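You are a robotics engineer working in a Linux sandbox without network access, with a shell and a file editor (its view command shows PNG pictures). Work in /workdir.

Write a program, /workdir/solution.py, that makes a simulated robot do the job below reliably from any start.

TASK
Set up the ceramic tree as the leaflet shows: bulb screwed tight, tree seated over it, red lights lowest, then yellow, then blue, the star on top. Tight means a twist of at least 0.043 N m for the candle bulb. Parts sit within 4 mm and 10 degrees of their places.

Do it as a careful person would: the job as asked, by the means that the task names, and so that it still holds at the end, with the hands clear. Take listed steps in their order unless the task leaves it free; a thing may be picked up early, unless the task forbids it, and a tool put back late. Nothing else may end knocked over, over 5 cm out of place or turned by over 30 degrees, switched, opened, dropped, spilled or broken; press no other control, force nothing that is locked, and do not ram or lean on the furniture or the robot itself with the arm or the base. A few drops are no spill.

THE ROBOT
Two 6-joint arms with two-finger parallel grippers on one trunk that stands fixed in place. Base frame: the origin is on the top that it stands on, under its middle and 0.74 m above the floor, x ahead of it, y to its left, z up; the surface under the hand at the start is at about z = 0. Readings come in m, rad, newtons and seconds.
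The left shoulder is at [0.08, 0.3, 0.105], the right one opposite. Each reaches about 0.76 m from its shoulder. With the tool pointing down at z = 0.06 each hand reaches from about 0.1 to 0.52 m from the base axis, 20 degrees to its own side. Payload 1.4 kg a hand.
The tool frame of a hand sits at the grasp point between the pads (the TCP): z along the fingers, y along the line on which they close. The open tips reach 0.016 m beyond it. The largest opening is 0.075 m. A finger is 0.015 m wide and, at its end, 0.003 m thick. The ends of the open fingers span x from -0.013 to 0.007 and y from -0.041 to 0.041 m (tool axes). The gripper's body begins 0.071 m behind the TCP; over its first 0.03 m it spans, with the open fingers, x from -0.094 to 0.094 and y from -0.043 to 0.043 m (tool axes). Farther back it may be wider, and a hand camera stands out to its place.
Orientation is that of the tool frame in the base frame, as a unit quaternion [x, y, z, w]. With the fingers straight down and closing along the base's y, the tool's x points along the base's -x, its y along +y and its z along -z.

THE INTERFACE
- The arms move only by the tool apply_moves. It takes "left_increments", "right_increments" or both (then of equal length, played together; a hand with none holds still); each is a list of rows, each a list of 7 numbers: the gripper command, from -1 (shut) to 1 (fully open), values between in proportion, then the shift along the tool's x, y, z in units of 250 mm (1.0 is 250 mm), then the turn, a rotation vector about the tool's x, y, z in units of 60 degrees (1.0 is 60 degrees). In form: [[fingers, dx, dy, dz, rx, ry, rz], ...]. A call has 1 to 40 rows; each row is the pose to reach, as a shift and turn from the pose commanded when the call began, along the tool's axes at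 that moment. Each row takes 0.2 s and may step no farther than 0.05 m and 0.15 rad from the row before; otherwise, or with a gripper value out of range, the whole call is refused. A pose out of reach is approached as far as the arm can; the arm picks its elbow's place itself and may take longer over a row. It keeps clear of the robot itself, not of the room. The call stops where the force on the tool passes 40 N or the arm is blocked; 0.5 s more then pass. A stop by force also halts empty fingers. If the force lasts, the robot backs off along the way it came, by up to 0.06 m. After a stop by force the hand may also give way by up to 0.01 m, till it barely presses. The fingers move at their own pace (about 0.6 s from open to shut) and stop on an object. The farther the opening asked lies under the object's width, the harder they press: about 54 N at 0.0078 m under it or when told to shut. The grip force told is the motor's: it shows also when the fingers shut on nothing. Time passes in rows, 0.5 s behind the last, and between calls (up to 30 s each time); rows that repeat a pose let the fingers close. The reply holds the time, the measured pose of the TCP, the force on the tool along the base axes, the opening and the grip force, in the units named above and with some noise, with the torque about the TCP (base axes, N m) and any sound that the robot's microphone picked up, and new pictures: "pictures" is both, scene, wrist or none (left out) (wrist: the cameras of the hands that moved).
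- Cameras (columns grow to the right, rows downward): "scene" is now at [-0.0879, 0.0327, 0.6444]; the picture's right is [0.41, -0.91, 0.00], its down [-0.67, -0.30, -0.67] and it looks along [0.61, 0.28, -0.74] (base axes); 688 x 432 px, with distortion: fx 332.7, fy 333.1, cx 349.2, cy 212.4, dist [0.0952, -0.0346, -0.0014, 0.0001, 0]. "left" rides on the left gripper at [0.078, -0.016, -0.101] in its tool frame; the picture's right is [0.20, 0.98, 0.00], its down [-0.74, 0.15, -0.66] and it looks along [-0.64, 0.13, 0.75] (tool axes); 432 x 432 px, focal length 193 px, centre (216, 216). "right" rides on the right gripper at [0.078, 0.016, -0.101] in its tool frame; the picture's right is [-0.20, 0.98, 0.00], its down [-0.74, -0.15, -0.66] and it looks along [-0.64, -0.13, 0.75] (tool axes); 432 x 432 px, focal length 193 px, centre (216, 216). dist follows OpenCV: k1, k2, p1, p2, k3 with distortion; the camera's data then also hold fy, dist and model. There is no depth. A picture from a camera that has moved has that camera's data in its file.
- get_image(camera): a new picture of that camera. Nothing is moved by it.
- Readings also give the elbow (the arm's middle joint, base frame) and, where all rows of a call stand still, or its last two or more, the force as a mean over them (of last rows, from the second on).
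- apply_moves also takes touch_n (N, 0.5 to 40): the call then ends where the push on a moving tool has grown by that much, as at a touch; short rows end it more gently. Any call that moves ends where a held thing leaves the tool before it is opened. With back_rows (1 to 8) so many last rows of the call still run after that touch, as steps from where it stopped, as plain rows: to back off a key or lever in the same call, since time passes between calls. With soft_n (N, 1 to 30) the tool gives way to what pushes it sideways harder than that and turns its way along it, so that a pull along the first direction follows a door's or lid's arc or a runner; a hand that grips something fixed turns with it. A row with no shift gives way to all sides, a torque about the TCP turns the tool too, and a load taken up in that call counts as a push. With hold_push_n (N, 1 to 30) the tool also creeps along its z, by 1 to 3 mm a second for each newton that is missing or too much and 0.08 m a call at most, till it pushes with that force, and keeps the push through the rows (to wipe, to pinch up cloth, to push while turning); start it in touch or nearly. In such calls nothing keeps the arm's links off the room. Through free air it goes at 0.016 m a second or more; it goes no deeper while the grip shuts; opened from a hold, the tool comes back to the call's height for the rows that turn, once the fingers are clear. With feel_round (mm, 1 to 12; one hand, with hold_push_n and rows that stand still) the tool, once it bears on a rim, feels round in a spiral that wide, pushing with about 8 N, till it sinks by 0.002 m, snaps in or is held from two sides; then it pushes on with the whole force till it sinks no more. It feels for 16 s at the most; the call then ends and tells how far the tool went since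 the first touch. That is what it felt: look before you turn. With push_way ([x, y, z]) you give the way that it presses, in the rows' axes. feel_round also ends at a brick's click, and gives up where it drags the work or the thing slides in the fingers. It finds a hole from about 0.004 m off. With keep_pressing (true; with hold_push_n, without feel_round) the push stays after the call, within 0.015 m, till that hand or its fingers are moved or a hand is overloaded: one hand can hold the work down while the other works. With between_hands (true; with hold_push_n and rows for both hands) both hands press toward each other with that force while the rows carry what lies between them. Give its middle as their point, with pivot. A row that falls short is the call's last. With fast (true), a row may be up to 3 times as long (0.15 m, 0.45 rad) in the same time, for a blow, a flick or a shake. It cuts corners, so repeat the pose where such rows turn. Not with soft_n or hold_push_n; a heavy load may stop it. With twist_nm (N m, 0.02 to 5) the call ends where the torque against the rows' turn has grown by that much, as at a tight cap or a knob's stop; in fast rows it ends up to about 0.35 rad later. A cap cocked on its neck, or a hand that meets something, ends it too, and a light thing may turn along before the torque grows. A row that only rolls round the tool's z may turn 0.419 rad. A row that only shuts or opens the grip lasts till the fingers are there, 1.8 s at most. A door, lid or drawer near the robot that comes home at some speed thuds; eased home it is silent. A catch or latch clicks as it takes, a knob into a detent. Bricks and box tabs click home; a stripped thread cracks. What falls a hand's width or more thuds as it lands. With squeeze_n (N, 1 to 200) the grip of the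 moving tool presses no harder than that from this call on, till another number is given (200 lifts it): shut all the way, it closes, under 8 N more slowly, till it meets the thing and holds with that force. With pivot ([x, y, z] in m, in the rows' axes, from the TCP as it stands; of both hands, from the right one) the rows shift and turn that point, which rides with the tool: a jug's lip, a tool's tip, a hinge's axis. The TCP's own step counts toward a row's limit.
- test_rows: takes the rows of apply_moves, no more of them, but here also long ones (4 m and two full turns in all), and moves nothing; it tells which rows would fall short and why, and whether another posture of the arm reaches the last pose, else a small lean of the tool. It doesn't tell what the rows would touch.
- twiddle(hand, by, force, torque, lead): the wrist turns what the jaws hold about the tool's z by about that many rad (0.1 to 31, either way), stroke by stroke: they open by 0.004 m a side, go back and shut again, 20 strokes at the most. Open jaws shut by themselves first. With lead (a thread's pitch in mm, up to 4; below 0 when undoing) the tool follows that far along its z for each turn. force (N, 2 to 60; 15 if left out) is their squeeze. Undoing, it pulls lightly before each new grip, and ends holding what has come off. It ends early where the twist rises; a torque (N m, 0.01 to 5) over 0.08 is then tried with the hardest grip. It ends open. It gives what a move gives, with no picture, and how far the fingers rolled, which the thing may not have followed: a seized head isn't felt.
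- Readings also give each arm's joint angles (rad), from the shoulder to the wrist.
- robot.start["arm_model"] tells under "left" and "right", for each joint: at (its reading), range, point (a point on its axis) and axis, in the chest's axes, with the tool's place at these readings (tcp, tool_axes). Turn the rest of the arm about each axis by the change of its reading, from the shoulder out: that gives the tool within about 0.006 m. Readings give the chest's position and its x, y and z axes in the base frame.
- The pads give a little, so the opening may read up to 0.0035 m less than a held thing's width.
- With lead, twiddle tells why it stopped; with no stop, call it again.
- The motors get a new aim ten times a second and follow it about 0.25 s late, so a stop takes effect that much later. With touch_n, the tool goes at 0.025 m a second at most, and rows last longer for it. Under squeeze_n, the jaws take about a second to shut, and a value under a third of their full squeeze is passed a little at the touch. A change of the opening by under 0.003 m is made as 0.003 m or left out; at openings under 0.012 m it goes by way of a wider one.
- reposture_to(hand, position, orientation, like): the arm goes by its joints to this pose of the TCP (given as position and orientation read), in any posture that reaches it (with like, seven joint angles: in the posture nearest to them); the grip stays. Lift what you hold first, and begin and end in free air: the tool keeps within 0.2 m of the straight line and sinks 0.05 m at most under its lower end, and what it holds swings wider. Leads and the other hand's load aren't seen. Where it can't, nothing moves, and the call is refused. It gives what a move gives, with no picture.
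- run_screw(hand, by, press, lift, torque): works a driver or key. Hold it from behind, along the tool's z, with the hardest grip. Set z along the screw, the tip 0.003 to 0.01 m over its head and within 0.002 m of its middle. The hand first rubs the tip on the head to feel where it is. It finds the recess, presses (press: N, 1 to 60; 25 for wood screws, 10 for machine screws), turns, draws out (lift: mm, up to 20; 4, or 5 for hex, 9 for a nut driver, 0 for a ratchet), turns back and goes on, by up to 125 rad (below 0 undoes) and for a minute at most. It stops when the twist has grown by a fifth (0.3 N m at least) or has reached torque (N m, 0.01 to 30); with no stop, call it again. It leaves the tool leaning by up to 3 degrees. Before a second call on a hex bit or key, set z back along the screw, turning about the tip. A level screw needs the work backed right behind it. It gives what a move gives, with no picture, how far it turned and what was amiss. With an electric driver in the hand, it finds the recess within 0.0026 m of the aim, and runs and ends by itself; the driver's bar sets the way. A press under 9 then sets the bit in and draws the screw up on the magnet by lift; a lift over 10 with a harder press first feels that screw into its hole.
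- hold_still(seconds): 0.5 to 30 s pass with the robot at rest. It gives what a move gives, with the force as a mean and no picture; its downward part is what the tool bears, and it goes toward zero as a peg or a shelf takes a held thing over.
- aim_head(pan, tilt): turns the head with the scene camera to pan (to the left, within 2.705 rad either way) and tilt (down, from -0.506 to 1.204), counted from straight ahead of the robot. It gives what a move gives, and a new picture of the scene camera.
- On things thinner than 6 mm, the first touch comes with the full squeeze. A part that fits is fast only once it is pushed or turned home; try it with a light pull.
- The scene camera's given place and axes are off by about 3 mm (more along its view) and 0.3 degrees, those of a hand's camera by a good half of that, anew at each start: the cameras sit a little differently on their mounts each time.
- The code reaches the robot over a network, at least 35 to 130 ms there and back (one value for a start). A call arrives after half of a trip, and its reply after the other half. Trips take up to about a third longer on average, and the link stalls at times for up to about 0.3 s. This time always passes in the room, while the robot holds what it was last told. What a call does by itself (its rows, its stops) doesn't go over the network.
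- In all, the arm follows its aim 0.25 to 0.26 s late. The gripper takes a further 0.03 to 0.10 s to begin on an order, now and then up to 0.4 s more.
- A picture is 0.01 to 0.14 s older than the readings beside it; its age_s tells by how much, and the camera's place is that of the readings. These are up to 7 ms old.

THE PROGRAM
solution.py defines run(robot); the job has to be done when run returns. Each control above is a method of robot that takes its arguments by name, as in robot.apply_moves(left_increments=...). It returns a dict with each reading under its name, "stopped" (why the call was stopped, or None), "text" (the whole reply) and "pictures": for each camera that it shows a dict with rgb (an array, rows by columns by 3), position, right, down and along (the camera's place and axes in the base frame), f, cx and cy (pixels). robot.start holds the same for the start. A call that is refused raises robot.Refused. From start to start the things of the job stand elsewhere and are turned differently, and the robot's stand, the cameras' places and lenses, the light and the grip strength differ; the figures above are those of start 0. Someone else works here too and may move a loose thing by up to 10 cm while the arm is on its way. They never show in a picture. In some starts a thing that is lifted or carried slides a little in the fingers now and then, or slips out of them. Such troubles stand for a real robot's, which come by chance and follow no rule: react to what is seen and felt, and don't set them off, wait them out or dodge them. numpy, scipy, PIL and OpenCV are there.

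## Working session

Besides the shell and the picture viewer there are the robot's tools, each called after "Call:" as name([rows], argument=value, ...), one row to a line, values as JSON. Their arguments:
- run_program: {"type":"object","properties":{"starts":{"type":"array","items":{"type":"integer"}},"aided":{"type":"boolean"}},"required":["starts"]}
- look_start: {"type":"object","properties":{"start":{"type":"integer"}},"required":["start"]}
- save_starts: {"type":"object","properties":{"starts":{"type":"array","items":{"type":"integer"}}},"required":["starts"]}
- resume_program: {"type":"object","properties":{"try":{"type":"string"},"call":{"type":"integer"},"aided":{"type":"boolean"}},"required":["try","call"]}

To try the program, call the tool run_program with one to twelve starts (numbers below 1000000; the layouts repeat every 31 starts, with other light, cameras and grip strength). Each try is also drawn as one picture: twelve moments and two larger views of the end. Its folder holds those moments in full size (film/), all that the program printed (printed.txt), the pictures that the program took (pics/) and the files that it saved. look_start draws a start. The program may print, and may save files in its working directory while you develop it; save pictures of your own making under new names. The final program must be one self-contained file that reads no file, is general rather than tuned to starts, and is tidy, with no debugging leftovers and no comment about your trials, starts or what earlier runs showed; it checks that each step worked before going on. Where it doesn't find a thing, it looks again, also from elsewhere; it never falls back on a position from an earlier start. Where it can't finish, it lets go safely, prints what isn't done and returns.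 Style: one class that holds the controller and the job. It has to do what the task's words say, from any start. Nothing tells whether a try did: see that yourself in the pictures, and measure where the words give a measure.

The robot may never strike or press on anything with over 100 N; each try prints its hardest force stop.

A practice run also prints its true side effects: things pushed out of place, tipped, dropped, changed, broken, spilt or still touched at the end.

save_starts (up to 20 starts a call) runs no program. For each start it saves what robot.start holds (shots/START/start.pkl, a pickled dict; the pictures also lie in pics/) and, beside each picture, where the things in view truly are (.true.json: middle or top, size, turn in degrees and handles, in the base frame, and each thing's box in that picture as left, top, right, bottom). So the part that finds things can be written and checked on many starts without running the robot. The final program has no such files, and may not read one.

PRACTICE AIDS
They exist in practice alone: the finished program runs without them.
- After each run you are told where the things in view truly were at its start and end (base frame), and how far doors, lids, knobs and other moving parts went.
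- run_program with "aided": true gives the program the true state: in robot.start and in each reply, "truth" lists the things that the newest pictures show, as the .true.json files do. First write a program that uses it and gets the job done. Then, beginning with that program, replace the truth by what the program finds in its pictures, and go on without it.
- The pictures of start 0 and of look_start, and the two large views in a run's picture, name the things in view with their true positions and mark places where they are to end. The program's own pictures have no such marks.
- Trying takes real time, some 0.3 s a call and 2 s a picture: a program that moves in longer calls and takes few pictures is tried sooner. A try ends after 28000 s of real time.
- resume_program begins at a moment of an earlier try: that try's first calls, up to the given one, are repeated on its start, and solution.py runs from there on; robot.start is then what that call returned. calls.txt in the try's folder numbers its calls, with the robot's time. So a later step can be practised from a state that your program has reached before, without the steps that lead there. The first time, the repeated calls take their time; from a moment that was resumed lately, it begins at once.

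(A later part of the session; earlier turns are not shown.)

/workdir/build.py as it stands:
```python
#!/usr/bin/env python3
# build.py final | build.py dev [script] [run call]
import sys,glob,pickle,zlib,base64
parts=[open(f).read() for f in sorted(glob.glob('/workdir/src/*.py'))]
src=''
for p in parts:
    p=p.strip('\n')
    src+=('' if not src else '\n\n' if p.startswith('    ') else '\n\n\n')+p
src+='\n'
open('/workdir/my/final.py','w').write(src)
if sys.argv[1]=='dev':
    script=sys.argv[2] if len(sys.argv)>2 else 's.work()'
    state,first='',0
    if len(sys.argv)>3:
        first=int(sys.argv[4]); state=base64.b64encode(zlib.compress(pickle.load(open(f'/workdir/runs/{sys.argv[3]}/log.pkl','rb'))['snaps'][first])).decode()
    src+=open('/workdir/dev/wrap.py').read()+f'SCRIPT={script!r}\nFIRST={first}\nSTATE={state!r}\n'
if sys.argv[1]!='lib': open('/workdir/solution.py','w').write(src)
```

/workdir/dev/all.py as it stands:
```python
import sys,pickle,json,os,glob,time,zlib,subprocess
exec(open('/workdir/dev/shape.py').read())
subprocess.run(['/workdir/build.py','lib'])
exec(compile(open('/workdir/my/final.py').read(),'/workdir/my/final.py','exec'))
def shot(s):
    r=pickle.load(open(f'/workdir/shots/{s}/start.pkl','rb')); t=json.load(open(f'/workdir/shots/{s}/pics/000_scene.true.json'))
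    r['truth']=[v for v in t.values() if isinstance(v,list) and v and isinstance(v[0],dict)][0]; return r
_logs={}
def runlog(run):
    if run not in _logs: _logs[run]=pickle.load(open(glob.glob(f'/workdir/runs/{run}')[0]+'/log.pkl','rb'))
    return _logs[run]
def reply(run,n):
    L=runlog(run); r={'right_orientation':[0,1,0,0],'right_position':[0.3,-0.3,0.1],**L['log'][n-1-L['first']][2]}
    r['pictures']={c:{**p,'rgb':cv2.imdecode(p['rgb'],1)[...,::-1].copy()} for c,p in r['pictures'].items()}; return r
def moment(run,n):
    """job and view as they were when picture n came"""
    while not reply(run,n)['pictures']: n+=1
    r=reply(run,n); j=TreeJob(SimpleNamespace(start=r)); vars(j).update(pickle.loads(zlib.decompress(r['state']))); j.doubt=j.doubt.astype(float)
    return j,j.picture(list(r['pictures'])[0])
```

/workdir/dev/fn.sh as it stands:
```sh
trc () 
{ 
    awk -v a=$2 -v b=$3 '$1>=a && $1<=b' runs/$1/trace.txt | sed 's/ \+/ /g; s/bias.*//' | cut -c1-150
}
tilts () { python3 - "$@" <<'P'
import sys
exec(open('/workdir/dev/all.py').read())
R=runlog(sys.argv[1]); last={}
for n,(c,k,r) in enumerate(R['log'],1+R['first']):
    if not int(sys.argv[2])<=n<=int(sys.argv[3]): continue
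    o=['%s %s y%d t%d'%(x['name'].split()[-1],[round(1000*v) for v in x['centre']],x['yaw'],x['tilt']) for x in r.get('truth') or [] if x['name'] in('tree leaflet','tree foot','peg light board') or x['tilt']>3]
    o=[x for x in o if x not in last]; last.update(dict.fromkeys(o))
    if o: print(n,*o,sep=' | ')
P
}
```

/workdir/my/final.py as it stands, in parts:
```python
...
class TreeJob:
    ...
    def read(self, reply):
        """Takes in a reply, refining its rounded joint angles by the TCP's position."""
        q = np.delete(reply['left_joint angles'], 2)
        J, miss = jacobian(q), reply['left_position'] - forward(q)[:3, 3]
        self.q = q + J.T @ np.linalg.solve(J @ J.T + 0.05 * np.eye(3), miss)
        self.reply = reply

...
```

Call:
run_program(starts=[224,286,266,267,238,239,240,241,242,244,246,247])

```text
start 224: the program ran to its end; ended at 379 s after 189 calls; force stops 0; side effects: none; picture: runs/035_start224/film.png
truly, at the start (base frame, m): tree foot middle [0.565, -0.011, 0.027], turned -167.0 degrees; glazed tree middle [0.753, -0.024, 0.094], turned -158.0 degrees; peg light middle [0.435, 0.166, 0.022], turned 180.0 degrees; peg light middle [0.395, 0.126, 0.022], turned 180.0 degrees; peg light middle [0.355, 0.086, 0.022], turned 180.0 degrees; peg light middle [0.315, 0.166, 0.022], turned 180.0 degrees; peg light middle [0.435, 0.086, 0.022], turned 180.0 degrees; peg light middle [0.395, 0.166, 0.022], turned 180.0 degrees; peg light middle [0.355, 0.126, 0.022], turned 180.0 degrees; peg light middle [0.315, 0.086, 0.022], turned 180.0 degrees; peg light middle [0.435, 0.126, 0.022], turned 180.0 degrees; peg light middle [0.395, 0.086, 0.022], turned 180.0 degrees; peg light middle [0.355, 0.166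, 0.022], turned 180.0 degrees; peg light middle [0.315, 0.126, 0.022], turned 180.0 degrees; tree star middle [0.27, 0.091, 0.035], turned 180.0 degrees; candle bulb middle [0.27, 0.156, 0.029], turned 180.0 degrees
truly, at the end (base frame, m): tree foot middle [0.404, -0.025, 0.027], turned -168.0 degrees; glazed tree middle [0.666, 0.017, 0.094], turned -158.0 degrees; peg light middle [0.435, 0.166, 0.022], turned 180.0 degrees; peg light middle [0.395, 0.126, 0.022], turned 180.0 degrees; peg light middle [0.355, 0.086, 0.022], turned 180.0 degrees; peg light middle [0.315, 0.166, 0.022], turned 180.0 degrees; peg light middle [0.435, 0.086, 0.022], turned 180.0 degrees; peg light middle [0.395, 0.166, 0.022], turned 180.0 degrees; peg light middle [0.355, 0.126, 0.022], turned 180.0 degrees; peg light middle [0.315, 0.086, 0.022], turned 180.0 degrees; peg light middle [0.435, 0.126, 0.022], turned 180.0 degrees; peg light middle [0.395, 0.086, 0.022], turned 180.0 degrees; peg light middle [0.355, 0.166, 0.022], turned 180.0 degrees; peg light middle [0.315, 0.126, 0.022], turned 180.0 degrees; tree star middle [0.27, 0.091, 0.035], turned 180.0 degrees; candle bulb middle [0.435, 0.054, 0.011], turned 85.0 degrees
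106 shut Setback: the bulb is not in the grip.
122 shut Setback: the bulb is not in the grip.
138 shut Setback: the bulb is not in the grip.
154 shut Setback: the bulb is not in the grip.
170 shut Setback: the bulb is not in the grip.
185 shut Setback: the bulb is not in the grip.
Not done: bulb, tree, red light 1, red light 2, red light 3, red light 4, yellow light 1, yellow light 2, yellow light 3, yellow light 4, blue light 1, blue light 2, blue light 3, blue light 4, star, last look.

calls 189 pics 61 cpu 22

start 286: the program ran to its end; ended at 1382 s after 762 calls; force stops 0; side effects: none; picture: runs/035_start286/film.png
truly, at the start (base frame, m): tree foot middle [0.565, -0.011, 0.027], turned -167.0 degrees; glazed tree middle [0.753, -0.024, 0.094], turned -158.0 degrees; peg light middle [0.435, 0.166, 0.022], turned 180.0 degrees; peg light middle [0.395, 0.126, 0.022], turned 180.0 degrees; peg light middle [0.355, 0.086, 0.022], turned 180.0 degrees; peg light middle [0.315, 0.166, 0.022], turned 180.0 degrees; peg light middle [0.435, 0.086, 0.022], turned 180.0 degrees; peg light middle [0.395, 0.166, 0.022], turned 180.0 degrees; peg light middle [0.355, 0.126, 0.022], turned 180.0 degrees; peg light middle [0.315, 0.086, 0.022], turned 180.0 degrees; peg light middle [0.435, 0.126, 0.022], turned 180.0 degrees; peg light middle [0.395, 0.086, 0.022], turned 180.0 degrees; peg light middle [0.355, 0.166, 0.022], turned 180.0 degrees; peg light middle [0.315, 0.126, 0.022], turned 180.0 degrees; tree star middle [0.27, 0.091, 0.035], turned 180.0 degrees; candle bulb middle [0.27, 0.156, 0.029], turned 180.0 degrees
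truly, at the end (base frame, m): tree foot middle [0.416, -0.021, 0.027], turned -136.0 degrees; glazed tree middle [0.416, -0.021, 0.122], turned -138.0 degrees; peg light middle [0.42, 0.054, 0.056], turned 128.0 degrees; peg light middle [0.413, -0.097, 0.056], turned -120.0 degrees; peg light middle [0.341, -0.018, 0.056], turned -150.0 degrees; peg light middle [0.376, 0.023, 0.101], turned 161.0 degrees; peg light middle [0.461, 0.019, 0.101], turned 53.0 degrees; peg light middle [0.457, -0.066, 0.101], turned 67.0 degrees; peg light middle [0.372, -0.061, 0.101], turned 147.0 degrees; peg light middle [0.419, 0.024, 0.144], turned 122.0 degrees; peg light middle [0.414, -0.067, 0.144], turned -147.0 degrees; peg light middle [0.462, -0.023, 0.144], turned 110.0 degrees; peg light middle [0.371, -0.02, 0.144], turned -156.0 degrees; tree star middle [0.416, -0.022, 0.234], turned 132.0 degrees; tree leaflet middle [0.585, -0.282, 0.133], turned -176.0 degrees; peg light board middle [0.348, 0.127, 0.008], turned 180.0 degrees
243 seat_tree Setback: the arm stopped: stopped in row 11 (left hand): the arm was blocked; the commanded pose is now the measured one.
The tree is set up.
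243 TEXT ['stopped in row 11 (left hand): the arm was blocked; the commanded pose is now the measured one']
calls 762 pics 235 cpu 76

start 266: the program ran to its end; ended at 1405 s after 782 calls; force stops 0; side effects: none; picture: runs/035_start266/film.png
truly, at the start (base frame, m): tree foot middle [0.574, 0.042, 0.027], turned 179.0 degrees; glazed tree middle [0.754, 0.122, 0.094], turned 176.0 degrees; peg light middle [0.418, 0.213, 0.022], turned -167.0 degrees; peg light middle [0.388, 0.165, 0.022], turned -167.0 degrees; peg light middle [0.358, 0.117, 0.022], turned -167.0 degrees; peg light middle [0.301, 0.186, 0.022], turned -167.0 degrees; peg light middle [0.436, 0.135, 0.022], turned -167.0 degrees; peg light middle [0.379, 0.204, 0.022], turned -167.0 degrees; peg light middle [0.349, 0.156, 0.022], turned -167.0 degrees; peg light middle [0.319, 0.108, 0.022], turned -167.0 degrees; peg light middle [0.427, 0.174, 0.022], turned -167.0 degrees; peg light middle [0.397, 0.126, 0.022], turned -167.0 degrees; peg light middle [0.34, 0.195, 0.022], turned -167.0 degrees; peg light middle [0.31, 0.147, 0.022], turned -167.0 degrees; tree star middle [0.274, 0.103, 0.035], turned -167.0 degrees; candle bulb middle [0.259, 0.166, 0.029], turned -167.0 degrees
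truly, at the end (base frame, m): tree foot middle [0.435, 0.03, 0.027], turned 94.0 degrees; glazed tree middle [0.435, 0.03, 0.122], turned 92.0 degrees; peg light middle [0.381, 0.082, 0.056], turned 153.0 degrees; peg light middle [0.49, -0.022, 0.056], turned 49.0 degrees; peg light middle [0.384, -0.024, 0.056], turned -115.0 degrees; peg light middle [0.487, 0.085, 0.056], turned 73.0 degrees; peg light middle [0.434, 0.091, 0.101], turned 126.0 degrees; peg light middle [0.375, 0.029, 0.101], turned -158.0 degrees; peg light middle [0.437, -0.03, 0.101], turned -130.0 degrees; peg light middle [0.403, 0.062, 0.144], turned 166.0 degrees; peg light middle [0.468, -0.001, 0.144], turned 79.0 degrees; peg light middle [0.405, -0.002, 0.144], turned 178.0 degrees; peg light middle [0.467, 0.063, 0.144], turned 87.0 degrees; tree star middle [0.435, 0.03, 0.234], turned -179.0 degrees; peg light board middle [0.342, 0.156, 0.008], turned -167.0 degrees; tree leaflet middle [0.653, -0.234, 0.133], turned -164.0 degrees
The tree is set up.

calls 782 pics 233 cpu 71

start 267: the program ran to its end; ended at 1791 s after 956 calls; force stops 1, the hardest at 40 N; side effects: none; picture: runs/035_start267/film.png
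truly, at the start (base frame, m): tree foot middle [0.592, 0.029, 0.027], turned -178.0 degrees; glazed tree middle [0.764, 0.024, 0.094], turned 177.0 degrees; peg light middle [0.313, 0.165, 0.022], turned -130.0 degrees; peg light middle [0.329, 0.111, 0.022], turned -129.0 degrees; peg light middle [0.346, 0.056, 0.022], turned -133.0 degrees; peg light middle [0.256, 0.059, 0.022], turned -114.0 degrees; peg light middle [0.38, 0.125, 0.025], turned -127.0 degrees; peg light middle [0.289, 0.128, 0.026], turned -126.0 degrees; peg light middle [0.31, 0.075, 0.022], turned -130.0 degrees; peg light middle [0.327, 0.021, 0.022], turned -138.0 degrees; peg light middle [0.348, 0.146, 0.022], turned -130.0 degrees; peg light middle [0.365, 0.091, 0.022], turned -130.0 degrees; peg light middle [0.272, 0.093, 0.024], turned -129.0 degrees; peg light middle [0.291, 0.04, 0.022], turned -129.0 degrees; tree star middle [0.302, -0.016, 0.035], turned -125.0 degrees; candle bulb middle [0.243, 0.015, 0.029], turned -128.0 degrees
truly, at the end (base frame, m): tree foot middle [0.687, 0.122, 0.027], turned -30.0 degrees; glazed tree middle [0.688, 0.122, 0.122], turned -31.0 degrees; peg light middle [0.615, 0.103, 0.056], turned 13.0 degrees; peg light middle [0.644, 0.111, 0.144], turned -81.0 degrees; tree star middle [0.687, 0.122, 0.234], turned -34.0 degrees; peg light board middle [0.289, 0.078, 0.008], turned -116.0 degrees; tree leaflet middle [0.487, 0.028, 0.133], turned -94.0 degrees
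196 travel Setback: the tree has moved.
423 close_in Setback: the yellow light 1 has moved or leans.
521 close_in Setback: the yellow light 2 has moved or leans.
529 close_in Setback: the yellow light 2 has moved or leans.
898 drag Setback: the arm stopped: stopped in row 13 (left hand): the force on the tool passed its limit at 40 N (the readings are from after the stop); the commanded pose is now the measured one.
The tree is set up.
898 TEXT ['stopped in row 13 (left hand): the force on the tool passed its limit at 40 N (the readings are from after the stop); the commanded pose is now the measured one']
calls 956 pics 307 cpu 109

start 238: the program ran to its end; ended at 1382 s after 771 calls; force stops 0; side effects: none; picture: runs/035_start238/film.png
truly, at the start (base frame, m): tree foot middle [0.577, 0.03, 0.027], turned 172.0 degrees; glazed tree middle [0.77, -0.037, 0.094], turned -173.0 degrees; peg light middle [0.412, 0.169, 0.022], turned -162.0 degrees; peg light middle [0.387, 0.119, 0.022], turned -162.0 degrees; peg light middle [0.362, 0.068, 0.022], turned -162.0 degrees; peg light middle [0.299, 0.132, 0.022], turned -162.0 degrees; peg light middle [0.438, 0.094, 0.022], turned -162.0 degrees; peg light middle [0.374, 0.157, 0.022], turned -162.0 degrees; peg light middle [0.349, 0.106, 0.022], turned -162.0 degrees; peg light middle [0.324, 0.056, 0.022], turned -162.0 degrees; peg light middle [0.425, 0.132, 0.022], turned -162.0 degrees; peg light middle [0.4, 0.081, 0.022], turned -162.0 degrees; peg light middle [0.336, 0.144, 0.022], turned -162.0 degrees; peg light middle [0.311, 0.094, 0.022], turned -162.0 degrees; tree star middle [0.28, 0.046, 0.035], turned -162.0 degrees; candle bulb middle [0.259, 0.108, 0.029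], turned -162.0 degrees
truly, at the end (base frame, m): tree foot middle [0.518, 0.207, 0.027], turned -130.0 degrees; glazed tree middle [0.518, 0.207, 0.122], turned -132.0 degrees; peg light middle [0.443, 0.203, 0.056], turned -118.0 degrees; peg light middle [0.515, 0.282, 0.056], turned 142.0 degrees; peg light middle [0.522, 0.132, 0.056], turned -27.0 degrees; peg light middle [0.474, 0.247, 0.101], turned -174.0 degrees; peg light middle [0.559, 0.251, 0.101], turned 97.0 degrees; peg light middle [0.478, 0.162, 0.101], turned -99.0 degrees; peg light middle [0.473, 0.205, 0.144], turned 148.0 degrees; peg light middle [0.52, 0.162, 0.144], turned -119.0 degrees; peg light middle [0.516, 0.252, 0.144], turned 149.0 degrees; tree star middle [0.519, 0.207, 0.234], turned 138.0 degrees; tree leaflet middle [0.587, -0.285, 0.133], turned 172.0 degrees; peg light board middle [0.342, 0.106, 0.008], turned -161.0 degrees
The tree is set up.

calls 771 pics 232 cpu 72

start 239: the program ran to its end; ended at 1426 s after 798 calls; force stops 0; side effects: none; picture: runs/035_start239/film.png
truly, at the start (base frame, m): tree foot middle [0.574, 0.051, 0.027], turned -155.0 degrees; glazed tree middle [0.779, -0.056, 0.094], turned -178.0 degrees; peg light middle [0.412, 0.045, 0.022], turned 164.0 degrees; peg light middle [0.363, 0.018, 0.022], turned 164.0 degrees; peg light middle [0.313, -0.01, 0.022], turned 164.0 degrees; peg light middle [0.297, 0.078, 0.022], turned 164.0 degrees; peg light middle [0.39, -0.032, 0.022], turned 164.0 degrees; peg light middle [0.374, 0.056, 0.022], turned 164.0 degrees; peg light middle [0.325, 0.029, 0.022], turned 164.0 degrees; peg light middle [0.275, 0.001, 0.022], turned 164.0 degrees; peg light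 middle [0.401, 0.007, 0.022], turned 164.0 degrees; peg light middle [0.352, -0.021, 0.022], turned 164.0 degrees; peg light middle [0.336, 0.067, 0.022], turned 164.0 degrees; peg light middle [0.286, 0.04, 0.022], turned 164.0 degrees; tree star middle [0.233, 0.019, 0.035], turned 164.0 degrees; candle bulb middle [0.251, 0.081, 0.029], turned 164.0 degrees
truly, at the end (base frame, m): tree foot middle [0.501, 0.128, 0.027], turned -77.0 degrees; glazed tree middle [0.501, 0.128, 0.122], turned -79.0 degrees; peg light middle [0.438, 0.17, 0.056], turned -167.0 degrees; peg light middle [0.459, 0.065, 0.056], turned -83.0 degrees; peg light middle [0.442, 0.116, 0.101], turned -128.0 degrees; peg light middle [0.489, 0.187, 0.101], turned -166.0 degrees; peg light middle [0.512, 0.068, 0.101], turned -158.0 degrees; peg light middle [0.476, 0.09, 0.144], turned 177.0 degrees; peg light middle [0.526, 0.165, 0.144], turned 96.0 degrees; peg light middle [0.463, 0.153, 0.144], turned 87.0 degrees; peg light middle [0.538, 0.102, 0.144], turned 87.0 degrees; tree star middle [0.501, 0.127, 0.234], turned -169.0 degrees; tree leaflet middle [0.581, -0.272, 0.133], turned -175.0 degrees; peg light board middle [0.318, 0.031, 0.008], turned 164.0 degrees
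The tree is set up.

calls 798 pics 241 cpu 83

start 240: the program ran to its end; ended at 1539 s after 841 calls; force stops 0; side effects: none; picture: runs/035_start240/film.png
truly, at the start (base frame, m): tree foot middle [0.587, 0.06, 0.027], turned -179.0 degrees; glazed tree middle [0.765, 0.054, 0.094], turned 175.0 degrees; peg light middle [0.445, 0.085, 0.022], turned 174.0 degrees; peg light middle [0.401, 0.05, 0.022], turned 174.0 degrees; peg light middle [0.357, 0.015, 0.022], turned 174.0 degrees; peg light middle [0.326, 0.099, 0.022], turned 174.0 degrees; peg light middle [0.437, 0.006, 0.022], turned 174.0 degrees; peg light middle [0.406, 0.09, 0.022], turned 174.0 degrees; peg light middle [0.361, 0.054, 0.022], turned 174.0 degrees; peg light middle [0.317, 0.019, 0.022], turned 174.0 degrees; peg light middle [0.441, 0.046, 0.022], turned 174.0 degrees; peg light middle [0.397, 0.01, 0.022], turned 174.0 degrees; peg light middle [0.366, 0.094, 0.022], turned 174.0 degrees; peg light middle [0.322, 0.059, 0.022], turned 174.0 degrees; tree star middle [0.273, 0.029, 0.035], turned 174.0 degrees; candle bulb middle [0.28, 0.094, 0.029], turned 174.0 degrees
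truly, at the end (base frame, m): tree foot middle [0.519, 0.192, 0.027], turned -45.0 degrees; glazed tree middle [0.519, 0.192, 0.122], turned -43.0 degrees; peg light middle [0.515, 0.267, 0.056], turned 130.0 degrees; peg light middle [0.444, 0.189, 0.056], turned -129.0 degrees; peg light middle [0.522, 0.117, 0.056], turned -46.0 degrees; peg light middle [0.474, 0.233, 0.101], turned -176.0 degrees; peg light middle [0.559, 0.236, 0.101], turned 157.0 degrees; peg light middle [0.478, 0.147, 0.101], turned -139.0 degrees; peg light middle [0.473, 0.19, 0.144], turned -76.0 degrees; peg light middle [0.521, 0.147, 0.144], turned -52.0 degrees; peg light middle [0.517, 0.237, 0.144], turned -161.0 degrees; tree star middle [0.519, 0.192, 0.234], turned 137.0 degrees; peg light board middle [0.355, 0.057, 0.008], turned 174.0 degrees; tree leaflet middle [0.6, -0.213, 0.133], turned 176.0 degrees
The tree is set up.

calls 841 pics 244 cpu 72

start 241: the program ran to its end; ended at 1481 s after 837 calls; force stops 0; side effects: none; picture: runs/035_start241/film.png
truly, at the start (base frame, m): tree foot middle [0.572, 0.004, 0.027], turned 160.0 degrees; glazed tree middle [0.768, -0.001, 0.094], turned -161.0 degrees; peg light middle [0.417, 0.069, 0.022], turned -179.0 degrees; peg light middle [0.377, 0.028, 0.022], turned -179.0 degrees; peg light middle [0.338, -0.012, 0.022], turned -179.0 degrees; peg light middle [0.297, 0.067, 0.022], turned -179.0 degrees; peg light middle [0.418, -0.011, 0.022], turned -179.0 degrees; peg light middle [0.377, 0.068, 0.022], turned -179.0 degrees; peg light middle [0.337, 0.028, 0.022], turned -179.0 degrees; peg light middle [0.298, -0.012, 0.022], turned -179.0 degrees; peg light middle [0.417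, 0.029, 0.022], turned -179.0 degrees; peg light middle [0.378, -0.012, 0.022], turned -179.0 degrees; peg light middle [0.337, 0.068, 0.022], turned -179.0 degrees; peg light middle [0.297, 0.027, 0.022], turned -179.0 degrees; tree star middle [0.253, -0.008, 0.035], turned -179.0 degrees; candle bulb middle [0.252, 0.057, 0.029], turned -179.0 degrees
truly, at the end (base frame, m): tree foot middle [0.492, 0.157, 0.027], turned -120.0 degrees; glazed tree middle [0.492, 0.157, 0.122], turned -122.0 degrees; peg light middle [0.419, 0.141, 0.056], turned -110.0 degrees; peg light middle [0.509, 0.084, 0.056], turned -39.0 degrees; peg light middle [0.475, 0.231, 0.056], turned 150.0 degrees; peg light middle [0.441, 0.189, 0.101], turned -168.0 degrees; peg light middle [0.46, 0.106, 0.101], turned -158.0 degrees; peg light middle [0.502, 0.113, 0.144], turned -118.0 degrees; peg light middle [0.482, 0.201, 0.144], turned 150.0 degrees; peg light middle [0.448, 0.147, 0.144], turned 156.0 degrees; tree star middle [0.492, 0.157, 0.234], turned 148.0 degrees; tree leaflet middle [0.589, -0.278, 0.133], turned 159.0 degrees; peg light board middle [0.331, 0.029, 0.008], turned -179.0 degrees
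The tree is set up.

calls 837 pics 242 cpu 80

start 242: the program ran to its end; ended at 1388 s after 766 calls; force stops 0; side effects: none; picture: runs/035_start242/film.png
truly, at the start (base frame, m): tree foot middle [0.583, 0.028, 0.027], turned -174.0 degrees; glazed tree middle [0.75, -0.051, 0.094], turned 175.0 degrees; peg light middle [0.435, -0.024, 0.022], turned 155.0 degrees; peg light middle [0.382, -0.043, 0.022], turned 155.0 degrees; peg light middle [0.329, -0.062, 0.022], turned 155.0 degrees; peg light middle [0.326, 0.027, 0.022], turned 155.0 degrees; peg light middle [0.401, -0.096, 0.022], turned 155.0 degrees; peg light middle [0.399, -0.007, 0.022], turned 155.0 degrees; peg light middle [0.346, -0.026, 0.022], turned 155.0 degrees; peg light middle [0.292, -0.045, 0.022], turned 155.0 degrees; peg light middle [0.418, -0.06, 0.022], turned 155.0 degrees; peg light middle [0.365, -0.079, 0.022], turned 155.0 degrees; peg light middle [0.363, 0.01, 0.022], turned 155.0 degrees; peg light middle [0.309, -0.009, 0.022], turned 155.0 degrees; tree star middle [0.254, -0.022, 0.035], turned 155.0 degrees; candle bulb middle [0.281, 0.037, 0.029], turned 155.0 degrees
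truly, at the end (base frame, m): tree foot middle [0.485, 0.102, 0.027], turned -175.0 degrees; glazed tree middle [0.485, 0.102, 0.122], turned -174.0 degrees; peg light middle [0.438, 0.043, 0.056], turned -108.0 degrees; peg light middle [0.426, 0.149, 0.056], turned 173.0 degrees; peg light middle [0.492, 0.042, 0.101], turned -50.0 degrees; peg light middle [0.425, 0.095, 0.101], turned -153.0 degrees; peg light middle [0.478, 0.161, 0.101], turned -165.0 degrees; peg light middle [0.513, 0.137, 0.144], turned 159.0 degrees; peg light middle [0.457, 0.066, 0.144], turned -100.0 degrees; peg light middle [0.52, 0.074, 0.144], turned -102.0 degrees; peg light middle [0.45, 0.13, 0.144], turned -118.0 degrees; tree star middle [0.485, 0.102, 0.234], turned -173.0 degrees; peg light board middle [0.34, -0.023, 0.008], turned 155.0 degrees; tree leaflet middle [0.683, -0.256, 0.133], turned -175.0 degrees
490 travel Setback: a pose is out of reach.
The tree is set up.

calls 766 pics 228 cpu 79

start 244: the program ran to its end; ended at 156 s after 85 calls; force stops 0; side effects: none; picture: runs/035_start244/film.png
truly, at the start (base frame, m): tree foot middle [0.578, 0.005, 0.027], turned 159.0 degrees; glazed tree middle [0.764, 0.077, 0.094], turned 167.0 degrees; peg light middle [0.42, 0.043, 0.022], turned 180.0 degrees; peg light middle [0.38, 0.004, 0.022], turned 180.0 degrees; peg light middle [0.34, -0.036, 0.022], turned 180.0 degrees; peg light middle [0.3, 0.044, 0.022], turned 180.0 degrees; peg light middle [0.42, -0.037, 0.022], turned 180.0 degrees; peg light middle [0.38, 0.044, 0.022], turned 180.0 degrees; peg light middle [0.34, 0.004, 0.022], turned 180.0 degrees; peg light middle [0.3, -0.036, 0.022], turned 180.0 degrees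; peg light middle [0.42, 0.003, 0.022], turned 180.0 degrees; peg light middle [0.38, -0.036, 0.022], turned 180.0 degrees; peg light middle [0.34, 0.044, 0.022], turned 180.0 degrees; peg light middle [0.3, 0.004, 0.022], turned 180.0 degrees; tree star middle [0.255, -0.03, 0.035], turned 180.0 degrees; candle bulb middle [0.255, 0.035, 0.029], turned 180.0 degrees
truly, at the end (base frame, m): tree foot middle [0.51, 0.144, 0.027], turned 171.0 degrees; glazed tree middle [0.837, 0.033, 0.094], turned 167.0 degrees; peg light middle [0.42, 0.043, 0.022], turned 180.0 degrees; peg light middle [0.38, 0.004, 0.022], turned 180.0 degrees; peg light middle [0.34, -0.036, 0.022], turned 180.0 degrees; peg light middle [0.3, 0.044, 0.022], turned 180.0 degrees; peg light middle [0.42, -0.037, 0.022], turned 180.0 degrees; peg light middle [0.38, 0.044, 0.022], turned 180.0 degrees; peg light middle [0.34, 0.004, 0.022], turned 180.0 degrees; peg light middle [0.3, -0.036, 0.022], turned 180.0 degrees; peg light middle [0.42, 0.003, 0.022], turned 180.0 degrees; peg light middle [0.38, -0.036, 0.022], turned 180.0 degrees; peg light middle [0.34, 0.044, 0.022], turned 180.0 degrees; peg light middle [0.3, 0.004, 0.022], turned 180.0 degrees; tree star middle [0.255, -0.03, 0.035], turned 180.0 degrees; candle bulb middle [0.255, 0.035, 0.029], turned 180.0 degrees
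34 travel Setback: the tree has moved.
64 close_in Setback: a pose is out of reach.
69 fetch_tree Setback: the tree is still too far away.
74 fetch_tree Setback: the tree is still too far away.
79 fetch_tree Setback: the tree is still too far away.
84 fetch_tree Setback: the tree is still too far away.
Not done: bulb, tree, red light 1, red light 2, red light 3, red light 4, yellow light 1, yellow light 2, yellow light 3, yellow light 4, blue light 1, blue light 2, blue light 3, blue light 4, star, last look.

calls 85 pics 38 cpu 15

start 246: the program ran to its end; ended at 1439 s after 797 calls; force stops 0; side effects: none; picture: runs/035_start246/film.png
truly, at the start (base frame, m): tree foot middle [0.593, 0.071, 0.027], turned 178.0 degrees; glazed tree middle [0.756, 0.096, 0.094], turned -178.0 degrees; peg light middle [0.394, 0.108, 0.022], turned -172.0 degrees; peg light middle [0.36, 0.063, 0.022], turned -172.0 degrees; peg light middle [0.327, 0.017, 0.022], turned -172.0 degrees; peg light middle [0.275, 0.091, 0.022], turned -172.0 degrees; peg light middle [0.406, 0.029, 0.022], turned -172.0 degrees; peg light middle [0.354, 0.102, 0.022], turned -172.0 degrees; peg light middle [0.321, 0.057, 0.022], turned -172.0 degrees; peg light middle [0.287, 0.012, 0.022], turned -172.0 degrees; peg light middle [0.4, 0.069, 0.022], turned -172.0 degrees; peg light middle [0.366, 0.023, 0.022], turned -172.0 degrees; peg light middle [0.315, 0.097, 0.022], turned -172.0 degrees; peg light middle [0.281, 0.051, 0.022], turned -172.0 degrees; tree star middle [0.242, 0.01, 0.035], turned -172.0 degrees; candle bulb middle [0.232, 0.074, 0.029], turned -172.0 degrees
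truly, at the end (base frame, m): tree foot middle [0.504, 0.16, 0.027], turned 108.0 degrees; glazed tree middle [0.504, 0.16, 0.122], turned 106.0 degrees; peg light middle [0.439, 0.197, 0.056], turned -170.0 degrees; peg light middle [0.542, 0.225, 0.056], turned 109.0 degrees; peg light middle [0.467, 0.094, 0.056], turned -84.0 degrees; peg light middle [0.489, 0.218, 0.101], turned 151.0 degrees; peg light middle [0.446, 0.143, 0.101], turned -121.0 degrees; peg light middle [0.521, 0.102, 0.101], turned -40.0 degrees; peg light middle [0.544, 0.137, 0.144], turned 102.0 degrees; peg light middle [0.465, 0.182, 0.144], turned -163.0 degrees; peg light middle [0.483, 0.121, 0.144], turned -155.0 degrees; peg light middle [0.527, 0.199, 0.144], turned 117.0 degrees; tree star middle [0.505, 0.16, 0.234], turned -164.0 degrees; tree leaflet middle [0.582, -0.249, 0.133], turned 170.0 degrees; peg light board middle [0.314, 0.057, 0.008], turned -172.0 degrees
The tree is set up.

calls 797 pics 235 cpu 70

start 247: the program ran to its end; ended at 1359 s after 738 calls; force stops 0; side effects: none; picture: runs/035_start247/film.png
truly, at the start (base frame, m): tree foot middle [0.553, 0.001, 0.027], turned -177.0 degrees; glazed tree middle [0.739, -0.02, 0.094], turned -144.0 degrees; peg light middle [0.431, -0.004, 0.022], turned 180.0 degrees; peg light middle [0.391, -0.044, 0.022], turned 180.0 degrees; peg light middle [0.351, -0.083, 0.022], turned 180.0 degrees; peg light middle [0.311, -0.003, 0.022], turned 180.0 degrees; peg light middle [0.431, -0.084, 0.022], turned 180.0 degrees; peg light middle [0.391, -0.004, 0.022], turned 180.0 degrees; peg light middle [0.351, -0.043, 0.022], turned 180.0 degrees; peg light middle [0.311,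 -0.083, 0.022], turned 180.0 degrees; peg light middle [0.431, -0.044, 0.022], turned 180.0 degrees; peg light middle [0.391, -0.084, 0.022], turned 180.0 degrees; peg light middle [0.351, -0.003, 0.022], turned 180.0 degrees; peg light middle [0.311, -0.043, 0.022], turned 180.0 degrees; tree star middle [0.266, -0.078, 0.035], turned 180.0 degrees; candle bulb middle [0.266, -0.013, 0.029], turned 180.0 degrees
truly, at the end (base frame, m): tree foot middle [0.487, 0.112, 0.027], turned 97.0 degrees; glazed tree middle [0.487, 0.112, 0.122], turned 95.0 degrees; peg light middle [0.43, 0.16, 0.056], turned -178.0 degrees; peg light middle [0.438, 0.054, 0.056], turned -111.0 degrees; peg light middle [0.536, 0.169, 0.056], turned 120.0 degrees; peg light middle [0.427, 0.107, 0.101], turned -127.0 degrees; peg light middle [0.492, 0.052, 0.101], turned -115.0 degrees; peg light middle [0.482, 0.172, 0.101], turned -160.0 degrees; peg light middle [0.458, 0.077, 0.144], turned -171.0 degrees; peg light middle [0.516, 0.146, 0.144], turned 104.0 degrees; peg light middle [0.453, 0.141, 0.144], turned -178.0 degrees; peg light middle [0.521, 0.082, 0.144], turned 96.0 degrees; tree star middle [0.487, 0.112, 0.234], turned -175.0 degrees; tree leaflet middle [0.591, -0.253, 0.133], turned -175.0 degrees; peg light board middle [0.345, -0.043, 0.008], turned 180.0 degrees
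The tree is set up.

calls 738 pics 229 cpu 74
```

```bash
cd /workdir; . dev/fn.sh; trc 035_start224 60 108 | cut -c1-110; python3 - <<'P'
exec(open('/workdir/dev/all.py').read())
R=runlog('035_start224')
print([n for n,e in enumerate(R['log'],1) if e[2]['pictures'] and 55<n<125])
P
```

```text
60 saw tree sh 0.65 n 831 sur 0.5 [-0. -0.6 -0. 0.2 -0.1 -0.2] at [657.6 9.9 0. ] err
60 > pick bulb t=107
60 > close_in bulb t=107
60 > travel board t=107
61 move 20 by [-336.5 110.7 -82.2] err [-0.7 0.9 -0.9] 
62 move 4 by [-1.1 0.7 -1.2] err [-0.8 0.5 -0.1] 
63 saw board sh 0.78 n 711 sur 1.2 [ 1.6 1.5 1.6 -0. -0.2 -0.2] at [343.3 121.7 0. ] err
63 saw bulb sh 0.89 n 82 sur 1.0 [ 2.1 -1.2 1.6 -0.1 0.2 0.2] at [263.4 152.4 4. ] err
64 move 6 by [ 7.9 -8.6 -25.4] err [-0.9 0.8 -1.7] 
65 saw board sh 0.79 n 693 sur 0.6 [ 0.9 -0.2 0.3 -0. -0.1 0. ] at [343.1 121.7 0. ] err
65 saw bulb sh 0.88 n 96 sur 1.4 [ 1.1 -0.7 0.3 -0.6 -0.8 1. ] at [263.1 152.4 3.9] err
66 move 6 by [ 5.1 -4. -19.5] err [-0.2 -0. -1.6] 
67 saw board sh 0.77 n 644 sur 0.7 [ 0.5 0.1 0.2 -0.1 -0.1 -0.1] at [342.9 121.7 0.1] err
67 saw bulb sh 0.89 n 96 sur 0.7 [ 0.6 -0.5 0.3 0.1 0.6 -0.3] at [263.1 152.4 3.9] err
67 > shut bulb 15 t=120
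69 saw board sh 0.77 n 630 sur 0.7 [ 0.1 -0.1 0.3 -0. -0.1 -0. ] at [342.9 121.7 0.1] err
69 saw bulb sh 0.91 n 78 sur 0.6 [ 0.4 -0.5 0.2 0.1 0.4 0.2] at [263.1 152.6 3.8] err
70 move 10 by [-0.2 0.5 20. ] err [ 1. -0.4 3.5] 
71 move 8 by [-0.4 1. 39.9] err [ 0. -0.2 1.8] 
72 saw board sh 0.78 n 634 sur 0.5 [-0.6 -0.2 -0.2 -0. -0. 0. ] at [342.9 121.7 0.1] err
72 saw bulb sh 0.85 n 111 sur 1.2 [-1.1 0.5 -0.1 1.1 2.2 0.1] at [261.6 153.3 59.2] err
72 > insert bulb foot t=130
72 > travel foot t=130
73 move 12 by [ 132.2 -185.1 23.8] err [-0.7 0.1 -4.5] 
74 move 5 by [ -1.3 0.4 -14.6] err [-0.1 -0.7 -0.6] 
75 saw foot sh 0.82 n 431 sur 0.7 [-0.3 -0.7 -0.7 -0.1 0.1 0.1] at [394.7 -31.5 -0. ] err
75 saw bulb sh 0.84 n 113 sur 0.7 [-0.9 0.6 -0.7 0.9 1.3 0.1] at [394.3 -29.4 70.1] err
76 move 5 by [ -0.1 -1.6 -12. ] err [-0.2 -0.8 -1.1] 
77 move 4 by [-0.1 -0.7 -1.1] err [ 0. -0.6 -0.1] 
78 saw foot sh 0.85 n 443 sur 1.1 [ 0.1 0.2 -0.8 -0. 0.1 0.2] at [394.7 -31.3 -0. ] err
78 saw bulb sh 0.88 n 113 sur 1.6 [ 0. 0.2 -0.4 0.8 0.3 0.4] at [393.4 -31.1 58.4] err
79 move 4 by [ 0.4 0.1 -0.4] err [ 0.9 -0.3 0.3] 
80 move 4 by [ 0.9 -0.3 0.3] err [0.4 0.2 2.4] 
81 move 4 by [0.4 0.2 2.4] err [0.7 0.7 0.8] 
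82 move 4 by [0.7 0.7 0.8] err [-0.3 0.7 -1.1] 
83 move 4 by [-0.3 0.7 -1.1] err [-0.7 0.4 -0.9] 
84 move 4 by [-0.7 0.4 -0.9] err [-0. -0.2 1.2] 
85 move 4 by [-0. -0.2 1.2] err [ 0.2 -0.5 3.3] 
86 saw foot sh 0.85 n 465 sur 0.7 [ 0.6 0.1 0.1 -0.1 -0. 0.1] at [394.9 -31.2 -0. ] err
86 saw bulb sh 0.86 n 110 sur 1.0 [-0.1 0. -0.4 0. -0.1 -0. ] at [393.4 -30. 54.6] err
87 move 4 by [ 0.6 -0.2 3.6] err [ 0.1 -0.2 2.2] 
88 move 4 by [ 0.1 -0.2 2.2] err [-0.3 0.3 0.4] 
89 saw foot sh 0.85 n 442 sur 1.6 [ 0.7 0.3 0.4 -0. -0. 0.1] at [395. -31.2 -0. ] err
89 saw bulb sh 0.86 n 111 sur 0.4 [-0.3 0.2 -0.3 0.2 0.2 -0. ] at [394.2 -31.2 57.3] err
90 move 7 by [ 0.4 0.3 -7.9] err [ 0.6 0.7 -3.2] 
91 move 4 by [0. 0. 0.] err [ 1.5 -1.1 2.1] 
92 move 7 by [ 2.1 -0.5 -6.1] err [-0.4 0.9 -5. ] 
93 move 4 by [0. 0. 0.] err [ 0.6 -0. 1.6] 
94 saw foot sh 0.84 n 466 sur 1.8 [-1.1 -0.4 -0.7 0. 0.2 -0. ] at [394.8 -31.2 -0. ] err
94 saw bulb sh 0.84 n 97 sur 0.3 [-0.2 0.1 -0.2 0.2 0.3 0.1] at [395.2 -31.3 48. ] err
94 > screw_bulb t=166
95 move 8 by [ 0.4 0.8 -2.2] err [-0.2 0.5 -4.2] 
96 move 8 by [ 0.4 1.5 -5.1] err [ 0.3 0.7 -4. ] 
97 move 8 by [ 1.1 1.5 -5.7] err [ 0.8 0.2 -4.3] 
98 move 7 by [ 1.6 0.8 -6.8] err [ 0.5 -0.2 -4.4] 
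98 > let_go t=175
99 move 3 by [0. 0. 0.] err [ 0.4 0.5 -1.1] 
101 move 35 by [-0.9 -6.1 -6.1] err [-0.8 0.5 -5.6] 
102 move 4 by [-0.6 0.5 -5.3] err [-0.3 -0.3 -1.9] 
103 saw foot sh 0.66 n 593 sur 1.4 [-2.3 0.6 -0.8 0.2 0.7 -1.4] at [394.6 -31.2 -0.1] err
103 saw bulb sh 0.44 n 110 sur 1.5 [-0.5 -0.4 1. 0.2 1.8 -0.4] at [395.2 -31.3 48.5] err
104 move 4 by [-1.7 -0.9 -2.5] err [-0.9 -0.9 -0.6] 
105 move 4 by [-0.8 -0.9 -0.5] err [0.1 0.4 0.5] 
105 > shut bulb 15 t=192
106 SETBACK shut the bulb is not in the grip
106 > recover t=195
106 > let_go t=195
107 move 3 by [0. 0. 0.] err [ 0.4 0.4 -0.1] 
[56, 60, 63, 65, 67, 69, 72, 75, 78, 86, 89, 94, 103, 110, 112, 113, 116, 120]
```

```bash
cd /workdir; cat dev/ov.py; python3 dev/ov.py 035_start224 3 430 89 94 103 110 116 120; cat > /tmp/q.py <<'P'
exec(open('/workdir/dev/all.py').read())
np.set_printoptions(precision=3,suppress=True,linewidth=200)
R=runlog('035_start224')
for n in range(89,107):
    r=R['log'][n-1][2]
    print(n,r['time'],r['left_position'],r['left_contact_force'],r['left_torque'],r['left_grip_width'],r['left_finger_force'],[k for k in r if 'heard' in k])
P
python3 /tmp/q.py; for d in runs/03[345]*; do echo -n "${d:5} "; awk '/saw bulb/{l=$0} /> screw_bulb/&&!f{f=1; sub(/.* at/,"",l); printf "%s ",l} f&&/saw bulb/&&k<3{k++; s=$5; sub(/.* at/,""); printf "sh %s %s",s,$0} END{print ""}' $d/trace.txt | sed 's/ \+/ /g; s/err//g; s/\[ *[-0-9.]* [-0-9.]* //g; s/ *\]//g'; done
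```

```text
# ov.py run cols size n:name[:full] ...
exec(open('/workdir/dev/all.py').read())
run,cols,size=sys.argv[1],int(sys.argv[2]),int(sys.argv[3]); ims=[]
for a in sys.argv[4:]:
    n,*rest=a.split(':'); j,v=moment(run,int(n))
    if not rest: im=(255*(v.rgb[...,::-1].clip(0,255)/255)**0.8).astype(np.uint8); txt=a
    else:
        for name in rest[0].replace('_',' ').split(','):
            f=j.sight(v,name); own=[name]+[p for p in j.riders(name) if p in HOLES]; m=j.mesh(own,name); cv=j.cover(v,own)
            T=f.pose if f and 'e' not in rest[1:] else inv(j.place(v.camera))@j.place(name)
            if f and f.good: j.believe(f)
        box=(0,0)+v.rgb.shape[1::-1] if 'f' in rest[1:] else None
        l=outline(v,m,T,cv); ext=max(np.ptp(l.uv,axis=0))+20 if box is None else max(box)
        im=draw(v,m,T,cv,sc=size/ext,box=box); txt=a+(' %.2f'%f.share if f else '')
    if v.camera=='left': im=im[::-1,::-1] if j.place('left')[2,1]>0 else im
    im=np.ascontiguousarray(im); cv2.putText(im,txt,(3,14),0,0.5,(0,255,255),1); ims.append(im)
mont(ims,cols,size)
89 157.0 [0.3913, -0.0429, 0.1149] [1.7, -0.8, -0.2] [0.04, -0.02, 0.03] 0.0209 15.4 []
90 159.3 [0.391, -0.0432, 0.1102] [1.2, -1.2, -0.2] [0.0, 0.05, -0.01] 0.0209 15.1 []
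91 160.9 [0.3896, -0.0422, 0.1081] [-1.4, 1.2, 0.1] [-0.06, -0.03, 0.02] 0.0209 15.3 []
92 163.1 [0.392, -0.0436, 0.107] [0.1, -1.2, 0.6] [-0.02, -0.01, -0.02] 0.0209 14.8 []
93 164.8 [0.3913, -0.0435, 0.1055] [-0.7, 0.5, -0.8] [-0.07, -0.04, -0.01] 0.0209 15.1 []
94 165.6 [0.3913, -0.0435, 0.1055] [-0.6, 0.5, -0.8] [-0.06, -0.08, -0.03] 0.0209 15.5 []
95 168.2 [0.392, -0.0432, 0.1074] [-1.6, 0.9, -1.1] [0.0, -0.04, -0.01] 0.0209 15.3 []
96 170.6 [0.3922, -0.0424, 0.1064] [-2.3, -0.1, -0.4] [-0.02, 0.0, 0.04] 0.0209 15.4 []
97 173.0 [0.3926, -0.0412, 0.1049] [-1.7, 1.0, -0.1] [-0.02, -0.03, 0.05] 0.0209 15.0 []
98 175.2 [0.3937, -0.0402, 0.1026] [-3.6, 1.3, -0.9] [0.01, -0.02, 0.02] 0.0209 15.6 []
99 176.7 [0.3934, -0.0408, 0.1036] [-0.2, 0.3, -1.0] [0.02, -0.02, 0.04] 0.0209 15.2 []
100 178.3 [0.3935, -0.0412, 0.1044] [0.2, 0.6, -0.5] [0.0, 0.0, -0.03] 0.0359 0.0 []
101 186.1 [0.3933, -0.0475, 0.1039] [2.0, -1.0, 1.3] [0.02, -0.02, -0.02] 0.0359 0.1 []
102 187.8 [0.393, -0.0467, 0.1006] [-2.1, 3.0, -0.8] [0.0, 0.04, 0.0] 0.0359 0.0 []
103 188.6 [0.393, -0.0467, 0.1008] [0.1, 0.8, 1.6] [0.0, 0.03, -0.02] 0.0359 0.0 []
104 190.3 [0.3922, -0.0466, 0.099] [-0.5, 1.9, -0.5] [-0.02, -0.02, 0.0] 0.0359 0.0 []
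105 191.9 [0.3912, -0.048, 0.0978] [-0.4, 1.9, -0.8] [-0.03, 0.02, 0.05] 0.0359 0.1 []
106 195.3 [0.3905, -0.0479, 0.097] [-0.3, 0.8, -0.2] [0.02, 0.0, 0.02] 0.0 0.0 []
033_start205  47.  sh 0.74 47.1 sh 0.86 45.9 sh 0.83 45.1 
033_start217  47.3  sh 0.88 47.2 sh 0.85 46.6 sh 0.85 45.7 
033_start218  47.6  sh 0.91 47.3 sh 0.92 46.5 sh 0.90 45.7 
033_start219  48.1  sh 0.80 47.3 sh 0.90 46.5 sh 0.85 45.6 
033_start220  47.1  sh 0.88 47. sh 0.89 46.1 sh 0.90 45.5 
033_start221  47.4  sh 0.85 47.2 sh 0.85 46.3 sh 0.86 45.5 
033_start222  47.6  sh 0.85 47.7 sh 0.91 46.6 sh 0.89 46.1 
033_start223  47.3  sh 0.82 46.9 sh 0.85 46.2 sh 0.85 45.5 
033_start224  47.8  sh 0.87 47.3 sh 0.84 46.8 sh 0.86 45.9 
033_start225  47.2  sh 0.90 47.1 sh 0.89 46.2 sh 0.88 45.3 
033_start226  47.1  sh 0.91 47. sh 0.85 46.1 sh 0.87 45.3 
033_start236  47.3  sh 0.88 47.3 sh 0.91 46.4 sh 0.91 45.6 
034_start224  48.4  sh 0.84 47.1 sh 0.81 46.4 sh 0.87 45.6 
034_start227  47.3  sh 0.89 46.9 sh 0.87 45.9 sh 0.87 45.1 
034_start229  47.5  sh 0.90 47.2 sh 0.89 46.4 sh 0.88 45.5 
034_start230  48.7  sh 0.83 47.1 sh 0.83 46.2 sh 0.87 45.4 
034_start231  47.5  sh 0.87 47.3 sh 0.89 46.4 sh 0.88 45.6 
034_start232  47.5  sh 0.91 47.3 sh 0.89 46.6 sh 0.89 45.7 
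034_start233  47.6  sh 0.87 47.3 sh 0.91 46.4 sh 0.88 45.7 
034_start234  47.4  sh 0.89 47.3 sh 0.88 46.5 sh 0.88 45.6 
034_start235  47.4  sh 0.84 47.4 sh 0.85 46.5 sh 0.87 45.6 
034_start237  47.5  sh 0.84 47.1 sh 0.84 46.2 sh 0.87 45.4 
034_start245  47.5  sh 0.89 47.2 sh 0.87 46.3 sh 0.87 45.4 
034_start255  47.2  sh 0.85 47.5 sh 0.84 46.9 sh 0.83 45.9 
035_start224  48.  sh 0.44 48.5 
035_start238  47.2  sh 0.90 47.1 sh 0.90 46.3 sh 0.90 45.6 
035_start239  47.4  sh 0.86 47.1 sh 0.84 46.1 sh 0.83 45.2 
035_start240  47.4  sh 0.85 47.2 sh 0.91 46.2 sh 0.89 45.2 
035_start241  49.1  sh 0.82 47. sh 0.80 46.1 sh 0.82 44.9 
035_start242  47.4  sh 0.83 47.1 sh 0.85 46. sh 0.85 45.2 
035_start244 
035_start246  47.3  sh 0.85 47.1 sh 0.86 46.1 sh 0.86 45.4 
035_start247  47.2  sh 0.85 47.2 sh 0.87 46.2 sh 0.88 45.4 
035_start266  48.3  sh 0.85 47.5 sh 0.83 47. sh 0.88 46.1 
035_start267  47.1  sh 0.83 47. sh 0.82 46.1 sh 0.84 45.3 
035_start286  47.1  sh 0.84 47.3 sh 0.84 46.6 sh 0.83 46.1 
```

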